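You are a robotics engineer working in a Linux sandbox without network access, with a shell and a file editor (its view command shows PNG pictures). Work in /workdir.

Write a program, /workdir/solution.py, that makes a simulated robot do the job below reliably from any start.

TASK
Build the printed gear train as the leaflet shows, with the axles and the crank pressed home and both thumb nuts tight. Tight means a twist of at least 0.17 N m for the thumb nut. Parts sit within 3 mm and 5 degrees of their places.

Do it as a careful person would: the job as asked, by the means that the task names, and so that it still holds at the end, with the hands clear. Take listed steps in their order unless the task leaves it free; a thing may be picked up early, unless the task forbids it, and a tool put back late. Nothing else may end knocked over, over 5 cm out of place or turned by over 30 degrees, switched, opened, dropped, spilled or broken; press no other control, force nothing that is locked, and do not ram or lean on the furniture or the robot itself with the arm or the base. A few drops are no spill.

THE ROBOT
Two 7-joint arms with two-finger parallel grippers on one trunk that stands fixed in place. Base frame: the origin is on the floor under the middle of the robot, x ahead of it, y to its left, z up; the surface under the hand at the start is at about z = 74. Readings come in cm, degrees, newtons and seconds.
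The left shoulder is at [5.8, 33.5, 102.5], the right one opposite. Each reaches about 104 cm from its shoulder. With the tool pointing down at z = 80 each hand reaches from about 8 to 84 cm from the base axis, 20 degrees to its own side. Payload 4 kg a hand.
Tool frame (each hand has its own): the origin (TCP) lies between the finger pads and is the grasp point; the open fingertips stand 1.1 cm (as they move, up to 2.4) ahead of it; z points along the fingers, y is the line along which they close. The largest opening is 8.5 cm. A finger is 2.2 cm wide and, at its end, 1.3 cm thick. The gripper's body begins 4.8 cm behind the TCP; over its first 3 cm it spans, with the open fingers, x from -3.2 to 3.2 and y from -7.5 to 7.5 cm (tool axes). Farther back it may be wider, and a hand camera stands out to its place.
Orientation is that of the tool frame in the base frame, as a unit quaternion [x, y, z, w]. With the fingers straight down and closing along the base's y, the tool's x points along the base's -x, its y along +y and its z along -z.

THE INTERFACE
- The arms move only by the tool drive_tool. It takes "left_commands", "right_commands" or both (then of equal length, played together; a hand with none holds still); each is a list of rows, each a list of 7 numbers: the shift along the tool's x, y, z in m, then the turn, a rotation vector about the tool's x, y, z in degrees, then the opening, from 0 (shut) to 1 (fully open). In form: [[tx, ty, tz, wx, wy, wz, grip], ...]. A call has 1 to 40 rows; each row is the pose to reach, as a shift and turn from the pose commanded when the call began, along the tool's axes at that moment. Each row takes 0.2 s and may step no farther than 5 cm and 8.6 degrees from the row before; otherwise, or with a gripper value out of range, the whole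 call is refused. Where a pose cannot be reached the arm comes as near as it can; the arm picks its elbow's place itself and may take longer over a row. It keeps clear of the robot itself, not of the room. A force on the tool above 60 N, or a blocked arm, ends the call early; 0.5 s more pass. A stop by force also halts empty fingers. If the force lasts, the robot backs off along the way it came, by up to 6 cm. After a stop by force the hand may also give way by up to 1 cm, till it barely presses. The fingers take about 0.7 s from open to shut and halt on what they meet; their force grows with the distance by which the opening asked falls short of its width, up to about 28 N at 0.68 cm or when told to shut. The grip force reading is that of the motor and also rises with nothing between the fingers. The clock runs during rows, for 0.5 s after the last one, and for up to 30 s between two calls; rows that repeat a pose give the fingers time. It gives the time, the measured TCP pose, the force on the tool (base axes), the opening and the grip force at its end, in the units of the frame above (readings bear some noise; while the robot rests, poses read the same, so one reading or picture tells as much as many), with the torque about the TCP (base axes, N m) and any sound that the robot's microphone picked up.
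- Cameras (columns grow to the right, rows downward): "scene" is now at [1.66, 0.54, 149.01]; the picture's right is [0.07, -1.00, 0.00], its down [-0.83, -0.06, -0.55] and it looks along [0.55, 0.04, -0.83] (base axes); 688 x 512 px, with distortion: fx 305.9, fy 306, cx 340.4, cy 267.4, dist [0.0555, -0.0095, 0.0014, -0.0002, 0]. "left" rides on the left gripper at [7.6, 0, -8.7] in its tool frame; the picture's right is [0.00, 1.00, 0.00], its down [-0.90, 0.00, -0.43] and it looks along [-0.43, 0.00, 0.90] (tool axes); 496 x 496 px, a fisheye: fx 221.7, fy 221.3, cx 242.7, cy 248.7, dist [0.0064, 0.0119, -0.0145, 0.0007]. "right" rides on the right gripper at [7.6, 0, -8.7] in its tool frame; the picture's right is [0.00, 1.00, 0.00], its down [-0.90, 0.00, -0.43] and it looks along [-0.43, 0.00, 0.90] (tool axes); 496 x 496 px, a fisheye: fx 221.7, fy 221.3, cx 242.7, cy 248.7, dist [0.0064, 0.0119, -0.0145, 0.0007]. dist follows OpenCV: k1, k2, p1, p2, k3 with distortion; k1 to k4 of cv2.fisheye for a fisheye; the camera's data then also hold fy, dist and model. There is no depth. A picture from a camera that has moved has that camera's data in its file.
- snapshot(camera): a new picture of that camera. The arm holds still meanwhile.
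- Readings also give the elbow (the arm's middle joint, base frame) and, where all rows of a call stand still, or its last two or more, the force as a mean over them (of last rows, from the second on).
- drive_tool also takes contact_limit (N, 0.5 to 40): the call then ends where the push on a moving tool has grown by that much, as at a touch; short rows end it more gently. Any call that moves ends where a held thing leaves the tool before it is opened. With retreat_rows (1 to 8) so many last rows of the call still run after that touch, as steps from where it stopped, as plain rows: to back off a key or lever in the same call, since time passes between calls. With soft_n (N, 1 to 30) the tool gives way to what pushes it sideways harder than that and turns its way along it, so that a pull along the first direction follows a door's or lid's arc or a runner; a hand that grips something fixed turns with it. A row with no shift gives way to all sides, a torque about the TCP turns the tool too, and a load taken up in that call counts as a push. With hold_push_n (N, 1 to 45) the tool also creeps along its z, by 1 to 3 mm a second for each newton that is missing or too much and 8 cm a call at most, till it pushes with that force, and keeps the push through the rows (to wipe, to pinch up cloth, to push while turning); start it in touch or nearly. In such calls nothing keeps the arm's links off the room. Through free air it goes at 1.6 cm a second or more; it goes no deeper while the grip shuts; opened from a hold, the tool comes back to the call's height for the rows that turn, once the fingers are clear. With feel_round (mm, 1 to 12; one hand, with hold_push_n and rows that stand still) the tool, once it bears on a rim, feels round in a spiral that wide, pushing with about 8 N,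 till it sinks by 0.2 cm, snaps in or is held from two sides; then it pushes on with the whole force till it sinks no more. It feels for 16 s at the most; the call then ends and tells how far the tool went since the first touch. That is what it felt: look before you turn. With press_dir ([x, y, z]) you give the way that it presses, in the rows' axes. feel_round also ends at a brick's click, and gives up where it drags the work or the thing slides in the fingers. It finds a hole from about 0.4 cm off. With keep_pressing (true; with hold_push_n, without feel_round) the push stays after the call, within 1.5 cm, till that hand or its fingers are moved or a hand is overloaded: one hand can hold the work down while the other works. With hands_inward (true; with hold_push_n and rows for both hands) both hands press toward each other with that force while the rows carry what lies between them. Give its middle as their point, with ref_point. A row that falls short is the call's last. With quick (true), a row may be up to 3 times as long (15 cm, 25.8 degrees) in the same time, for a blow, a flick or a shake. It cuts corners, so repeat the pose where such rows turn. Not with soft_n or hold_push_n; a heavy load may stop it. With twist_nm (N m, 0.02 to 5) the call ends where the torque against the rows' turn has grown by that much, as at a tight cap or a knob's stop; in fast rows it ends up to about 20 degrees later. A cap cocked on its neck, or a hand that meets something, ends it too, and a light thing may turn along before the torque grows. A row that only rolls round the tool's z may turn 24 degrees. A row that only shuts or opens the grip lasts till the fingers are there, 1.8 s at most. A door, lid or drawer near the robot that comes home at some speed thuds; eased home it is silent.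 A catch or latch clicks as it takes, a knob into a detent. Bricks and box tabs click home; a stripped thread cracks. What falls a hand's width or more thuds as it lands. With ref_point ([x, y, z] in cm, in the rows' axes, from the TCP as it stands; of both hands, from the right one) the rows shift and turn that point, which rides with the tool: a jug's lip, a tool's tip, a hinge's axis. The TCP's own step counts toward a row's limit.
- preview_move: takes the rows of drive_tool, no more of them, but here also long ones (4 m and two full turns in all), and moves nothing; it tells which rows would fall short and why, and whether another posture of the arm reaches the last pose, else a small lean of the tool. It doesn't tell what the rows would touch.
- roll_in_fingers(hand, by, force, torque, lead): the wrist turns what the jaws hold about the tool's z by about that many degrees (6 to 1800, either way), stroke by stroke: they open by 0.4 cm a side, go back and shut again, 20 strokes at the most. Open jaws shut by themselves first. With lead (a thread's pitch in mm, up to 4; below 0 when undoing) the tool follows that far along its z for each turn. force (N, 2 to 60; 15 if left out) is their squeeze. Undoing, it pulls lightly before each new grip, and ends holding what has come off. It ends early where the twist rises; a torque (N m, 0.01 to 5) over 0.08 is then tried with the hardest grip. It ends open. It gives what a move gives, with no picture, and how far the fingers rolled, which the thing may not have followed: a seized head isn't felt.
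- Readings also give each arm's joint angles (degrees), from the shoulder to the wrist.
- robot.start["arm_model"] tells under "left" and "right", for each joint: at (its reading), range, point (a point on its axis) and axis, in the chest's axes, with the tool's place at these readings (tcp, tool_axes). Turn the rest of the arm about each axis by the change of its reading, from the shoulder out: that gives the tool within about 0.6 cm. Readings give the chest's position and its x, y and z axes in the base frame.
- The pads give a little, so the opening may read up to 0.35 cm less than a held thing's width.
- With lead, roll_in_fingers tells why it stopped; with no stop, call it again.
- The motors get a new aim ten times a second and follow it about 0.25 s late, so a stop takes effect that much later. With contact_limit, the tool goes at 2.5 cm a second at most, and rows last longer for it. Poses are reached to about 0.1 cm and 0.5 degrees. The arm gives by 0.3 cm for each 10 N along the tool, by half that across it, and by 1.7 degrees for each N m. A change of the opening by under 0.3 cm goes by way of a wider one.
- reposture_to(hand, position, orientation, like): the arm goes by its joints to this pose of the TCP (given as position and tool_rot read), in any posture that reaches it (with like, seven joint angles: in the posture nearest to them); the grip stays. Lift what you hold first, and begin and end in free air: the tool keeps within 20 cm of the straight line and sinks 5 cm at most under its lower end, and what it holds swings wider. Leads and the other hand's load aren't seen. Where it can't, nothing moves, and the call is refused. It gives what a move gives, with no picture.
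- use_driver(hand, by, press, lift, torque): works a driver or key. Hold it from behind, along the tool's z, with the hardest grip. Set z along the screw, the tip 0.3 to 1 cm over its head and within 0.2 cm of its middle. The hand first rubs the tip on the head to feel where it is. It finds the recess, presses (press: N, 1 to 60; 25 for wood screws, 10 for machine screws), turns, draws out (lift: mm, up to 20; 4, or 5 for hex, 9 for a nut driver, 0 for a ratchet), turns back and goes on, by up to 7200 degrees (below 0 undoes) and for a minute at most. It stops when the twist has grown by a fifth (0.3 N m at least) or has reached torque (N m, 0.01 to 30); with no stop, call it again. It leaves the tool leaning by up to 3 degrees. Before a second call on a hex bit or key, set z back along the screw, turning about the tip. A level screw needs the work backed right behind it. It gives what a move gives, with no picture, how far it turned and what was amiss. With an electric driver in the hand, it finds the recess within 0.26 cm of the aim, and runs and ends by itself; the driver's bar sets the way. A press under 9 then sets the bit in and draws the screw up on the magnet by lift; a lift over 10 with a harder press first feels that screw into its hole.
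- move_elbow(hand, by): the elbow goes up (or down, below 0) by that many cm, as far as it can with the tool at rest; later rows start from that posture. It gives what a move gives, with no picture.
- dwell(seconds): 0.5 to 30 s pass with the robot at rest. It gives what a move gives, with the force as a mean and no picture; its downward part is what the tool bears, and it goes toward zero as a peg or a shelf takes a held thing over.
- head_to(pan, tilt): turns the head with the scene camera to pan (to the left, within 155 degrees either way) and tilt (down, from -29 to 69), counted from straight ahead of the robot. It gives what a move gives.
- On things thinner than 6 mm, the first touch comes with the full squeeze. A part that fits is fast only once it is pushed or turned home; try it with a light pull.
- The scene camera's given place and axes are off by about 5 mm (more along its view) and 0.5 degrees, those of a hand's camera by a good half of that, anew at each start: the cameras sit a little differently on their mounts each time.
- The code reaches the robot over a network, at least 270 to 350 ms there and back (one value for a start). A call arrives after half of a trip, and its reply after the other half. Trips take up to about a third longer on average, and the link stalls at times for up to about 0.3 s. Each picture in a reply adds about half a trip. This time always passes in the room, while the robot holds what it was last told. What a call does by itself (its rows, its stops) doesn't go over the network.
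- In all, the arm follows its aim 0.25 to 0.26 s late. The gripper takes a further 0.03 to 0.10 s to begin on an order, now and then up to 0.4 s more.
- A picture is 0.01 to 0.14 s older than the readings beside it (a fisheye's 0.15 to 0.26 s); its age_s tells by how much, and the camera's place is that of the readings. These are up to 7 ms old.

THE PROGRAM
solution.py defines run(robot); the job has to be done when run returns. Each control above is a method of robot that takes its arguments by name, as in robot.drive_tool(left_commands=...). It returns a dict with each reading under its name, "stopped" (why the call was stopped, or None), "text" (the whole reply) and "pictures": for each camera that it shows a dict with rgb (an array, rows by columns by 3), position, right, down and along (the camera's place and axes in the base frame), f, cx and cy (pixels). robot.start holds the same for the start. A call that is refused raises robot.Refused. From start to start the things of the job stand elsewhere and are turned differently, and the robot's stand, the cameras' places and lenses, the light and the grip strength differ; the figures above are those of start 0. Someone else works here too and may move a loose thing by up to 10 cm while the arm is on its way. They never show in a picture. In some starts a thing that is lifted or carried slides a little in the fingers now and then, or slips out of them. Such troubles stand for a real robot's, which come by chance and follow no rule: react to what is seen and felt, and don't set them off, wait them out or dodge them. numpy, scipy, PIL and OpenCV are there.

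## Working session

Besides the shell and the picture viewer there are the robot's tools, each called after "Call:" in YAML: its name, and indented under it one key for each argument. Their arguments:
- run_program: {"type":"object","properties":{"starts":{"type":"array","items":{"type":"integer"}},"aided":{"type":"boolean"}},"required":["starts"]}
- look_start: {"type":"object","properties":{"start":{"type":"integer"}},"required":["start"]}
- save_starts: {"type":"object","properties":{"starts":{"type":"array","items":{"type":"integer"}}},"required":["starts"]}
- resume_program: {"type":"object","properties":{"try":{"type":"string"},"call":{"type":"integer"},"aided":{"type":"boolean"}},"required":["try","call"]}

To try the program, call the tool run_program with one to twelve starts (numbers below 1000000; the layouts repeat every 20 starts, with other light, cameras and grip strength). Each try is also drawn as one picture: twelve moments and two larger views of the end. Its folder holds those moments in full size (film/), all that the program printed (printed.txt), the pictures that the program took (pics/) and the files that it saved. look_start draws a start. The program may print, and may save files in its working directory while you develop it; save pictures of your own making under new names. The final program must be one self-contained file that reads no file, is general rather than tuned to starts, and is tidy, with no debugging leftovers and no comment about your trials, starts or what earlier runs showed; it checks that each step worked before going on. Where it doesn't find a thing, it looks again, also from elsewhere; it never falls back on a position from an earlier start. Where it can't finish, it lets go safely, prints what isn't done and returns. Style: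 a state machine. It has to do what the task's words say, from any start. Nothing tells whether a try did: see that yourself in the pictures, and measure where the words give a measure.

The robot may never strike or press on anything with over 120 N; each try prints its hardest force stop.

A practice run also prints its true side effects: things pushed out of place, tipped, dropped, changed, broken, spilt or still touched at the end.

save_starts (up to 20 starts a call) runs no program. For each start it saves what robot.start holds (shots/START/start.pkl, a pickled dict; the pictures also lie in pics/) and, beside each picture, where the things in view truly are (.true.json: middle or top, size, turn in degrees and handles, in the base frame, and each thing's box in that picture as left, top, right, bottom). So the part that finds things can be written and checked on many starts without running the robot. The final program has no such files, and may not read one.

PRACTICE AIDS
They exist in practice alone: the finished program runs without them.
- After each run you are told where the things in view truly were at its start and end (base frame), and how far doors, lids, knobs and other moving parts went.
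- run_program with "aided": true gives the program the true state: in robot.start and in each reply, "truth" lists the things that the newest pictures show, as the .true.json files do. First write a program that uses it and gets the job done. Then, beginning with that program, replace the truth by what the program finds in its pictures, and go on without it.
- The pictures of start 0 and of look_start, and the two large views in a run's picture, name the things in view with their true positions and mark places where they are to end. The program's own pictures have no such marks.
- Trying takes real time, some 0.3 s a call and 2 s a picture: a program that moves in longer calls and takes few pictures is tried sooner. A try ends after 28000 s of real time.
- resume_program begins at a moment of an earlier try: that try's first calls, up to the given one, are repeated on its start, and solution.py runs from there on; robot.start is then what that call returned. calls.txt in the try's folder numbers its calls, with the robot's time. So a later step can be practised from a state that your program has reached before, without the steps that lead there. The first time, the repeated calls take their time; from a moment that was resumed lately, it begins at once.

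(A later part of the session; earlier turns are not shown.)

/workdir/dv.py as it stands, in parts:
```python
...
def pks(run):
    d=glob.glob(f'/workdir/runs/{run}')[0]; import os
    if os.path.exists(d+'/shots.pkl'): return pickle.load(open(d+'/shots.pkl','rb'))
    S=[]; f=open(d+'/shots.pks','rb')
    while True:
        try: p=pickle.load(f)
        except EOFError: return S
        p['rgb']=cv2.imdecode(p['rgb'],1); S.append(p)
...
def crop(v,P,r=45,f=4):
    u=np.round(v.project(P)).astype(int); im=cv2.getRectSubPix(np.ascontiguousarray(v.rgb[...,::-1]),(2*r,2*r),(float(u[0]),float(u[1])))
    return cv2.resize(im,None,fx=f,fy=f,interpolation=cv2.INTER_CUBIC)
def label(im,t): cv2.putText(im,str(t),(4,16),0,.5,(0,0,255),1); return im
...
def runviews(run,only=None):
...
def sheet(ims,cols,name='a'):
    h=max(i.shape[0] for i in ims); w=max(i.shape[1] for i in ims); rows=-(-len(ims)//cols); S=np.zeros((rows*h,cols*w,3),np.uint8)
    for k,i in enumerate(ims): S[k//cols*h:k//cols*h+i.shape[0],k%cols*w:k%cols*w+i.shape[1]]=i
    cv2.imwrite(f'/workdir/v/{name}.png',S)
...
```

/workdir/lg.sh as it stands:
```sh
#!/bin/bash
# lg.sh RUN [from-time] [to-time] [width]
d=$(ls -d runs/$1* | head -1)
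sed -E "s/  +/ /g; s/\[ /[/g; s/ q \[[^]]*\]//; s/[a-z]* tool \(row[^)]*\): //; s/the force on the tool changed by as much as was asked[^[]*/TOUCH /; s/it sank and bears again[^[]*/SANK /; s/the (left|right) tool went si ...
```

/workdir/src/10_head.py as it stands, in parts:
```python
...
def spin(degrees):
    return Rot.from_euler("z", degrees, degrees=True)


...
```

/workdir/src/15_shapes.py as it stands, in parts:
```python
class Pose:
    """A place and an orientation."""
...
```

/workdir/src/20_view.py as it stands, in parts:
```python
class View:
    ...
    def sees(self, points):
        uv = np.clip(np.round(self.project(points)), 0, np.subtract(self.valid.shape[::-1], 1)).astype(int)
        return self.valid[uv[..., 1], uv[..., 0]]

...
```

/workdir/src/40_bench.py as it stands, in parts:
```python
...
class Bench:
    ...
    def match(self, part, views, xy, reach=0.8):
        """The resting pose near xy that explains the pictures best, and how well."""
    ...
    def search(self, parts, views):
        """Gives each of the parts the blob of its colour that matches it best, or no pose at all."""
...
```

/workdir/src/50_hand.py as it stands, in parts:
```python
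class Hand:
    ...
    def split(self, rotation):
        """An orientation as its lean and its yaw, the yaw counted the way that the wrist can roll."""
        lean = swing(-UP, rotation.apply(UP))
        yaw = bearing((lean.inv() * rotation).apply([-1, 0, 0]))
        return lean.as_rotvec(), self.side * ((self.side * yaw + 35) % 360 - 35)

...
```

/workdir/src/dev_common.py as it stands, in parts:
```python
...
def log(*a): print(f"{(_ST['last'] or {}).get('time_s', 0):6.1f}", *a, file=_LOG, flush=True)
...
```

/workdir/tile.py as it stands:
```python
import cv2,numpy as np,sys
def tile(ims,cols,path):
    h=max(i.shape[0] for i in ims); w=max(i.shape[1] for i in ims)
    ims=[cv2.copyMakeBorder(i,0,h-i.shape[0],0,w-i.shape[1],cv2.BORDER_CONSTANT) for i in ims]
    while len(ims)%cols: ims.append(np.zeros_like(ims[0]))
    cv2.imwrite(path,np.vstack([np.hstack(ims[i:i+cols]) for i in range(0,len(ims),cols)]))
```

Call:
run_program:
  starts: [72,73,74,75,76,77,78,79]
  aided: true

```text
start 72: the program ran to its end; ended at 645 s after 248 calls; force stops 0; side effects: none; picture: runs/019_start72/film.png
truly, at the start (base frame, cm): gear train base middle [42.2, -6.1, 77.9], turned -85.0 degrees; bridge pillar middle [63.9, 7.5, 75.9], turned 158.0 degrees; bridge pillar middle [59.5, -24.4, 75.9], turned -149.0 degrees; drive pinion middle [67.2, 2.9, 77.0], turned -100.0 degrees; double gear middle [34.5, -30.8, 74.9], turned 29.0 degrees; double gear middle [37.0, 26.1, 74.9], turned 163.0 degrees; gear spacer middle [33.6, -39.5, 74.4], turned 65.0 degrees; double gear middle [52.1, -28.0, 74.9], turned 66.0 degrees; gear spacer middle [34.7, 14.0, 74.9], turned -150.0 degrees; output gear middle [52.3, 28.9, 74.5], turned 139.0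 degrees; gear spacer middle [60.1, -33.7, 75.3], turned 122.0 degrees; gear bridge middle [57.6, -4.0, 75.9], turned -88.0 degrees; steel axle middle [52.1, 8.8, 77.4], turned 92.0 degrees; steel axle middle [52.2, 5.2, 77.4], turned 92.0 degrees; steel axle middle [52.3, 1.6, 77.4], turned 92.0 degrees; steel axle middle [52.4, -2.0, 77.4], turned 92.0 degrees
truly, at the end (base frame, cm): gear train base middle [42.2, -6.1, 77.9], turned -85.0 degrees; bridge pillar middle [63.9, 7.5, 75.9], turned 158.0 degrees; bridge pillar middle [59.5, -24.4, 75.9], turned -149.0 degrees; drive pinion middle [67.2, 2.9, 77.0], turned -100.0 degrees; double gear middle [34.5, -30.8, 74.9], turned 29.0 degrees; double gear middle [37.0, 26.1, 74.9], turned 163.0 degrees; gear spacer middle [33.6, -39.5, 74.4], turned 65.0 degrees; double gear middle [52.1, -28.0, 74.9], turned 66.0 degrees; gear spacer middle [34.7, 14.0, 74.9], turned -150.0 degrees; output gear middle [52.3, 28.9, 74.5], turned 139.0 degrees; gear spacer middle [60.1, -33.7, 75.3], turned 122.0 degrees; gear bridge middle [57.7, -4.0, 75.9], turned -88.0 degrees; steel axle middle [41.5, 1.4, 77.9], turned 99.0 degrees; steel axle middle [41.9, -2.4, 77.9], turned 82.0 degrees; steel axle middle [47.9, -5.4, 74.4], turned -20.0 degrees; steel axle middle [52.5, -2.1, 77.4], turned 103.0 degrees
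183s offer Setback: a part slipped out of the right hand.
302s offer Setback: a part slipped out of the right hand.
419s offer Setback: a part slipped out of the right hand.
538s offer Setback: a part slipped out of the right hand.
The gear train is built.

start 73: the program ran to its end; ended at 572 s after 221 calls; force stops 0; side effects: none; picture: runs/019_start73/film.png
truly, at the start (base frame, cm): gear train base middle [43.5, 2.9, 77.9], turned -97.0 degrees; bridge pillar middle [57.8, -28.0, 75.9], turned 132.0 degrees; bridge pillar middle [31.9, -13.9, 75.9], turned -150.0 degrees; drive pinion middle [47.4, 37.5, 77.0], turned -33.0 degrees; double gear middle [60.5, -20.5, 74.9], turned -61.0 degrees; double gear middle [38.8, 27.4, 74.9], turned 36.0 degrees; gear spacer middle [33.5, -7.6, 74.4], turned -102.0 degrees; double gear middle [42.9, -23.8, 74.9], turned -79.0 degrees; gear spacer middle [49.1, 42.6, 74.9], turned 50.0 degrees; output gear middle [32.5, 5.9, 74.5], turned 7.0 degrees; gear spacer middle [49.0, -18.4, 75.3], turned -116.0 degrees; gear bridge middle [58.9, 3.0, 75.9], turned -90.0 degrees; steel axle middle [53.8, 16.0, 77.4], turned 90.0 degrees; steel axle middle [53.8, 12.4, 77.4], turned 90.0 degrees; steel axle middle [53.8, 8.8, 77.4], turned 90.0 degrees; steel axle middle [53.8, 5.2, 77.4], turned 90.0 degrees
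truly, at the end (base frame, cm): gear train base middle [43.5, 2.9, 77.9], turned -97.0 degrees; bridge pillar middle [57.8, -28.0, 75.9], turned 132.0 degrees; bridge pillar middle [31.9, -13.9, 75.9], turned -150.0 degrees; drive pinion middle [47.4, 37.5, 77.0], turned -33.0 degrees; double gear middle [60.5, -20.5, 74.9], turned -61.0 degrees; double gear middle [38.8, 27.4, 74.9], turned 36.0 degrees; gear spacer middle [33.5, -7.6, 74.4], turned -102.0 degrees; double gear middle [42.9, -23.8, 74.9], turned -79.0 degrees; gear spacer middle [49.1, 42.6, 74.9], turned 50.0 degrees; output gear middle [32.5, 5.9, 74.5], turned 7.0 degrees; gear spacer middle [49.0, -18.4, 75.3], turned -116.0 degrees; gear bridge middle [51.6, 2.8, 75.2], turned -89.0 degrees; steel axle middle [50.2, 7.4, 74.4], turned 167.0 degrees; steel axle middle [43.9, 6.7, 77.9], turned 83.0 degrees; steel axle middle [43.5, 2.9, 77.9], turned 83.0 degrees; steel axle middle [48.6, -2.3, 75.4], turned -64.0 degrees
129s offer Setback: a part slipped out of the left hand.
314s offer Setback: a part slipped out of the left hand.
468s offer Setback: a part slipped out of the left hand.
The gear train is built.

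start 74: the program ran to its end; ended at 545 s after 216 calls; force stops 0; side effects: none; picture: runs/019_start74/film.png
truly, at the start (base frame, cm): gear train base middle [46.6, -0.7, 77.9], turned -89.0 degrees; bridge pillar middle [62.6, -16.8, 75.9], turned 170.0 degrees; bridge pillar middle [61.7, -21.0, 75.9], turned 103.0 degrees; drive pinion middle [45.2, 42.0, 77.0], turned -57.0 degrees; double gear middle [40.4, -21.9, 74.9], turned -122.0 degrees; double gear middle [48.6, 24.5, 74.9], turned 6.0 degrees; gear spacer middle [72.1, -12.7, 74.4], turned 67.0 degrees; double gear middle [53.6, -28.1, 74.9], turned -128.0 degrees; gear spacer middle [42.8, 24.8, 74.9], turned 178.0 degrees; output gear middle [60.1, 28.0, 74.5], turned -69.0 degrees; gear spacer middle [57.0, -18.5, 75.3], turned 37.0 degrees; gear bridge middle [63.9, 3.0, 75.9], turned -90.0 degrees; steel axle middle [58.8, 16.0, 77.4], turned 90.0 degrees; steel axle middle [58.8, 12.4, 77.4], turned 90.0 degrees; steel axle middle [58.8, 8.8, 77.4], turned 90.0 degrees; steel axle middle [58.8, 5.2, 77.4], turned 90.0 degrees
truly, at the end (base frame, cm): gear train base middle [46.6, -0.7, 77.9], turned -89.0 degrees; bridge pillar middle [62.6, -16.8, 75.9], turned 170.0 degrees; bridge pillar middle [61.7, -21.0, 75.9], turned 103.0 degrees; drive pinion middle [45.2, 42.0, 77.0], turned -57.0 degrees; double gear middle [40.4, -21.9, 74.9], turned -122.0 degrees; double gear middle [48.6, 24.5, 74.9], turned 6.0 degrees; gear spacer middle [72.1, -12.7, 74.4], turned 67.0 degrees; double gear middle [53.6, -28.1, 74.9], turned -128.0 degrees; gear spacer middle [42.8, 24.8, 74.9], turned 178.0 degrees; output gear middle [60.1, 28.0, 74.5], turned -69.0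 degrees; gear spacer middle [57.0, -18.5, 75.3], turned 37.0 degrees; gear bridge middle [63.8, 3.0, 75.9], turned -90.0 degrees; steel axle middle [46.5, 6.8, 77.9], turned 91.0 degrees; steel axle middle [46.6, 3.1, 77.9], turned 91.0 degrees; steel axle middle [58.7, 8.8, 77.4], turned 91.0 degrees; steel axle middle [46.7, -4.4, 77.9], turned 91.0 degrees
174s offer Setback: a part slipped out of the left hand.
321s offer Setback: a part slipped out of the right hand.
442s offer Setback: a part slipped out of the left hand.
The gear train is built.

start 75: the program ran to its end; ended at 658 s after 248 calls; force stops 0; side effects: none; picture: runs/019_start75/film.png
truly, at the start (base frame, cm): gear train base middle [44.2, 4.5, 77.9], turned -90.0 degrees; bridge pillar middle [35.8, 0.7, 75.9], turned 156.0 degrees; bridge pillar middle [44.9, -21.7, 75.9], turned -55.0 degrees; drive pinion middle [68.0, 18.7, 77.0], turned -101.0 degrees; double gear middle [33.4, -6.0, 74.9], turned -165.0 degrees; double gear middle [42.7, 34.6, 74.9], turned -109.0 degrees; gear spacer middle [42.8, -17.1, 74.4], turned -9.0 degrees; double gear middle [50.8, -27.7, 74.9], turned 15.0 degrees; gear spacer middle [34.0, 20.3, 74.9], turned 47.0 degrees; output gear middle [42.0, 24.0, 74.5], turned 151.0 degrees; gear spacer middle [35.0, -30.0, 75.3], turned -179.0 degrees; gear bridge middle [58.4, -3.0, 75.9], turned -92.0 degrees; steel axle middle [53.9, 10.2, 77.4], turned 88.0 degrees; steel axle middle [53.8, 6.6, 77.4], turned 88.0 degrees; steel axle middle [53.6, 3.0, 77.4], turned 88.0 degrees; steel axle middle [53.4, -0.6, 77.4], turned 88.0 degrees
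truly, at the end (base frame, cm): gear train base middle [44.2, 4.5, 77.9], turned -90.0 degrees; bridge pillar middle [35.8, 0.7, 75.9], turned 156.0 degrees; bridge pillar middle [44.9, -21.7, 75.9], turned -55.0 degrees; drive pinion middle [68.0, 18.7, 77.0], turned -101.0 degrees; double gear middle [33.4, -6.0, 74.9], turned -165.0 degrees; double gear middle [42.7, 34.6, 74.9], turned -109.0 degrees; gear spacer middle [42.8, -17.1, 74.4], turned -9.0 degrees; double gear middle [50.8, -27.7, 74.9], turned 15.0 degrees; gear spacer middle [34.0, 20.3, 74.9], turned 47.0 degrees; output gear middle [42.0, 24.0, 74.5], turned 151.0 degrees; gear spacer middle [35.0, -30.0, 75.3], turned -179.0 degrees; gear bridge middle [58.2, -3.0, 75.9], turned -93.0 degrees; steel axle middle [44.1, 12.0, 77.9], turned 88.0 degrees; steel axle middle [49.9, 8.9, 75.2], turned 62.0 degrees; steel axle middle [44.2, 4.5, 77.9], turned 102.0 degrees; steel axle middle [48.4, 0.9, 75.8], turned 93.0 degrees
146s offer Setback: a part slipped out of the left hand.
302s offer Setback: a part slipped out of the left hand.
422s offer Setback: a part slipped out of the right hand.
548s offer Setback: a part slipped out of the left hand.
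The gear train is built.

start 76: the program ran to its end; ended at 554 s after 215 calls; force stops 0; side effects: none; picture: runs/019_start76/film.png
truly, at the start (base frame, cm): gear train base middle [35.9, -7.6, 77.9], turned -91.0 degrees; bridge pillar middle [43.8, -2.8, 75.9], turned -125.0 degrees; bridge pillar middle [36.9, -41.8, 75.9], turned -100.0 degrees; drive pinion middle [28.0, 1.9, 77.0], turned -164.0 degrees; double gear middle [29.3, -34.8, 74.9], turned 25.0 degrees; double gear middle [48.5, 22.2, 74.9], turned -169.0 degrees; gear spacer middle [60.2, -8.0, 74.4], turned -82.0 degrees; double gear middle [39.9, -29.8, 74.9], turned 19.0 degrees; gear spacer middle [30.2, 9.9, 74.9], turned 70.0 degrees; output gear middle [37.3, 17.4, 74.5], turned 100.0 degrees; gear spacer middle [27.9, -4.3, 75.3], turned -47.0 degrees; gear bridge middle [54.8, -10.0, 75.9], turned -88.0 degrees; steel axle middle [49.3, 2.8, 77.4], turned 92.0 degrees; steel axle middle [49.4, -0.8, 77.4], turned 92.0 degrees; steel axle middle [49.5, -4.4, 77.4], turned 92.0 degrees; steel axle middle [49.7, -8.0, 77.4], turned 92.0 degrees
truly, at the end (base frame, cm): gear train base middle [35.9, -7.6, 77.9], turned -91.0 degrees; bridge pillar middle [43.8, -2.8, 75.9], turned -125.0 degrees; bridge pillar middle [36.9, -41.8, 75.9], turned -100.0 degrees; drive pinion middle [28.0, 1.9, 77.0], turned -164.0 degrees; double gear middle [29.3, -34.8, 74.9], turned 25.0 degrees; double gear middle [48.5, 22.2, 74.9], turned -169.0 degrees; gear spacer middle [60.2, -8.0, 74.4], turned -82.0 degrees; double gear middle [39.9, -29.8, 74.9], turned 19.0 degrees; gear spacer middle [30.2, 9.9, 74.9], turned 70.0 degrees; output gear middle [37.3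, 17.4, 74.5], turned 100.0 degrees; gear spacer middle [27.9, -4.3, 75.3], turned -47.0 degrees; gear bridge middle [54.9, -10.1, 75.9], turned -88.0 degrees; steel axle middle [45.4, 2.7, 75.2], turned 92.0 degrees; steel axle middle [48.5, -1.1, 78.4], turned 92.0 degrees; steel axle middle [35.9, -7.6, 77.9], turned 93.0 degrees; steel axle middle [35.9, -11.4, 77.9], turned 76.0 degrees
121s offer Setback: a part slipped out of the left hand.
239s offer Setback: a part slipped out of the right hand.
448s offer Setback: a part slipped out of the right hand.
The gear train is built.

start 77: the program ran to its end; ended at 827 s after 314 calls; force stops 0; side effects: none; picture: runs/019_start77/film.png
truly, at the start (base frame, cm): gear train base middle [29.8, -2.4, 77.9], turned 74.0 degrees; bridge pillar middle [37.9, -19.5, 74.8], turned -92.0 degrees; bridge pillar middle [55.5, -18.6, 75.9], turned 155.0 degrees; drive pinion middle [37.3, 19.1, 77.0], turned -90.0 degrees; double gear middle [27.2, -33.2, 74.9], turned -54.0 degrees; double gear middle [50.0, 31.5, 74.9], turned 7.0 degrees; gear spacer middle [55.6, 1.5, 74.4], turned -42.0 degrees; double gear middle [44.9, -31.7, 74.9], turned 156.0 degrees; gear spacer middle [23.3, 14.5, 74.9], turned 105.0 degrees; output gear middle [33.8, 30.8, 74.5], turned 54.0 degrees; gear spacer middle [22.3, -19.8, 75.3], turned -96.0 degrees; gear bridge middle [48.4, -7.1, 75.9], turned -93.0 degrees; steel axle middle [43.9, 6.1, 77.4], turned 87.0 degrees; steel axle middle [43.7, 2.5, 77.4], turned 87.0 degrees; steel axle middle [43.5, -1.1, 77.4], turned 87.0 degrees; steel axle middle [43.4, -4.7, 77.4], turned 87.0 degrees
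truly, at the end (base frame, cm): gear train base middle [29.8, -2.4, 77.9], turned 74.0 degrees; bridge pillar middle [37.9, -19.5, 74.8], turned -92.0 degrees; bridge pillar middle [55.5, -18.6, 75.9], turned 155.0 degrees; drive pinion middle [37.3, 19.1, 77.0], turned -90.0 degrees; double gear middle [27.2, -33.2, 74.9], turned -54.0 degrees; double gear middle [50.0, 31.5, 74.9], turned 7.0 degrees; gear spacer middle [55.6, 1.5, 74.4], turned -42.0 degrees; double gear middle [44.9, -31.7, 74.9], turned 156.0 degrees; gear spacer middle [23.3, 14.5, 74.9], turned 105.0 degrees; output gear middle [33.8, 30.8, 74.5], turned 54.0 degrees; gear spacer middle [22.3, -19.8, 75.3], turned -96.0 degrees; gear bridge middle [37.4, -3.9, 76.2], turned 6.0 degrees; steel axle middle [30.1, -9.4, 76.4], turned 119.0 degrees; steel axle middle [40.8, 1.1, 77.4], turned 84.0 degrees; steel axle middle [36.7, -3.1, 74.4], turned 41.0 degrees; steel axle middle [36.4, -4.0, 74.4], turned 42.0 degrees
139s offer Setback: a part slipped out of the right hand.
253s offer Setback: a part slipped out of the left hand.
370s offer Setback: a part slipped out of the left hand.
487s offer Setback: a part slipped out of the left hand.
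605s offer Setback: a part slipped out of the left hand.
727s offer Setback: a part slipped out of the left hand.
The gear train is built.

start 78: the program ran to its end; ended at 923 s after 340 calls; force stops 0; side effects: none; picture: runs/019_start78/film.png
truly, at the start (base frame, cm): gear train base middle [46.6, 0.1, 77.9], turned -99.0 degrees; bridge pillar middle [39.0, -27.3, 75.9], turned -40.0 degrees; bridge pillar middle [72.7, -3.2, 75.9], turned -91.0 degrees; drive pinion middle [42.7, 21.0, 77.0], turned -69.0 degrees; double gear middle [46.7, -25.2, 74.9], turned -77.0 degrees; double gear middle [57.5, 33.6, 74.9], turned 117.0 degrees; gear spacer middle [68.6, -20.7, 74.4], turned -127.0 degrees; double gear middle [54.9, -31.1, 74.9], turned -160.0 degrees; gear spacer middle [52.1, 19.2, 74.9], turned 12.0 degrees; output gear middle [61.2, 21.5, 74.5], turned 126.0 degrees; gear spacer middle [62.4, -22.2, 75.3], turned -31.0 degrees; gear bridge middle [63.9, -2.0, 75.9], turned -90.0 degrees; steel axle middle [58.8, 11.0, 77.4], turned 90.0 degrees; steel axle middle [58.8, 7.4, 77.4], turned 90.0 degrees; steel axle middle [58.8, 3.8, 77.4], turned 90.0 degrees; steel axle middle [58.8, 0.2, 77.4], turned 90.0 degrees
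truly, at the end (base frame, cm): gear train base middle [46.6, 0.1, 77.9], turned -99.0 degrees; bridge pillar middle [39.0, -27.3, 75.9], turned -40.0 degrees; bridge pillar middle [72.7, -3.2, 75.9], turned -91.0 degrees; drive pinion middle [42.7, 21.0, 77.0], turned -69.0 degrees; double gear middle [46.7, -25.2, 74.9], turned -77.0 degrees; double gear middle [57.5, 33.6, 74.9], turned 117.0 degrees; gear spacer middle [68.6, -20.7, 74.4], turned -127.0 degrees; double gear middle [54.9, -31.1, 74.9], turned -160.0 degrees; gear spacer middle [52.1, 19.2, 74.9], turned 12.0 degrees; output gear middle [61.2, 21.5, 74.5], turned 126.0 degrees; gear spacer middle [62.4, -22.2, 75.3], turned -31.0 degrees; gear bridge middle [60.4, -1.8, 75.4], turned -87.0 degrees; steel axle middle [57.4, 10.9, 77.4], turned 82.0 degrees; steel axle middle [57.5, 7.6, 77.4], turned 92.0 degrees; steel axle middle [57.7, 4.0, 77.4], turned 92.0 degrees; steel axle middle [57.8, 0.4, 77.4], turned 92.0 degrees
114s offer Setback: a part slipped out of the left hand.
221s find_axle Setback: axle 2 is not where it was.
307s find_axle Setback: axle 2 is not where it was.
391s find_axle Setback: axle 2 is not where it was.
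478s find_axle Setback: axle 2 is not where it was.
565s find_axle Setback: axle 2 is not where it was.
655s find_axle Setback: axle 2 is not where it was.
742s find_axle Setback: axle 2 is not where it was.
832s find_axle Setback: axle 2 is not where it was.
919s find_axle Setback: axle 2 is not where it was.
Not done: axle 1, axle 2, axle 3, axle 4, axle 5, green spacer, blue spacer, purple spacer, pinion, yellow gear, green gear, blue gear, output gear, pillar 1, pillar 2, bridge, thumb nut 1, thumb nut 2, crank

start 79: the program ran to its end; ended at 833 s after 313 calls; force stops 0; side effects: none; picture: runs/019_start79/film.png
truly, at the start (base frame, cm): gear train base middle [52.7, -1.4, 77.9], turned -78.0 degrees; bridge pillar middle [63.3, -32.0, 75.9], turned -170.0 degrees; bridge pillar middle [65.2, -16.7, 74.8], turned 178.0 degrees; drive pinion middle [73.6, 25.8, 77.0], turned 154.0 degrees; double gear middle [51.7, -21.7, 74.9], turned -90.0 degrees; double gear middle [45.6, 19.1, 74.9], turned 106.0 degrees; gear spacer middle [59.0, -20.5, 74.4], turned 177.0 degrees; double gear middle [64.9, -26.1, 74.9], turned -15.0 degrees; gear spacer middle [53.1, 31.5, 74.9], turned -109.0 degrees; output gear middle [55.7, 20.5, 74.5], turned -102.0 degrees; gear spacer middle [67.8, -33.3, 75.3], turned -137.0 degrees; gear bridge middle [71.3, 2.5, 75.9], turned -95.0 degrees; steel axle middle [67.4, 15.9, 77.4], turned 85.0 degrees; steel axle middle [67.1, 12.3, 77.4], turned 85.0 degrees; steel axle middle [66.7, 8.7, 77.4], turned 85.0 degrees; steel axle middle [66.4, 5.2, 77.4], turned 85.0 degrees
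truly, at the end (base frame, cm): gear train base middle [52.7, -1.4, 77.9], turned -78.0 degrees; bridge pillar middle [63.3, -32.0, 75.9], turned -170.0 degrees; bridge pillar middle [65.2, -16.7, 74.8], turned 178.0 degrees; drive pinion middle [73.6, 25.8, 77.0], turned 154.0 degrees; double gear middle [51.7, -21.7, 74.9], turned -90.0 degrees; double gear middle [45.6, 19.1, 74.9], turned 106.0 degrees; gear spacer middle [59.0, -20.5, 74.4], turned 177.0 degrees; double gear middle [64.9, -26.1, 74.9], turned -15.0 degrees; gear spacer middle [53.1, 31.5, 74.9], turned -109.0 degrees; output gear middle [55.7, 20.5, 74.5], turned -102.0 degrees; gear spacer middle [67.8, -33.3, 75.3], turned -137.0 degrees; gear bridge middle [65.2, 1.3, 75.9], turned -95.0 degrees; steel axle middle [51.1, 6.0, 77.9], turned 96.0 degrees; steel axle middle [58.9, 3.2, 74.4], turned -54.0 degrees; steel axle middle [57.6, 0.8, 75.0], turned -99.0 degrees; steel axle middle [63.8, 5.0, 77.4], turned 75.0 degrees
153s offer Setback: a part slipped out of the left hand.
265s offer Setback: a part slipped out of the left hand.
375s find_axle Setback: axle 4 is not where it was.
474s offer Setback: a part slipped out of the left hand.
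594s offer Setback: a part slipped out of the right hand.
729s offer Setback: a part slipped out of the left hand.
The gear train is built.
```

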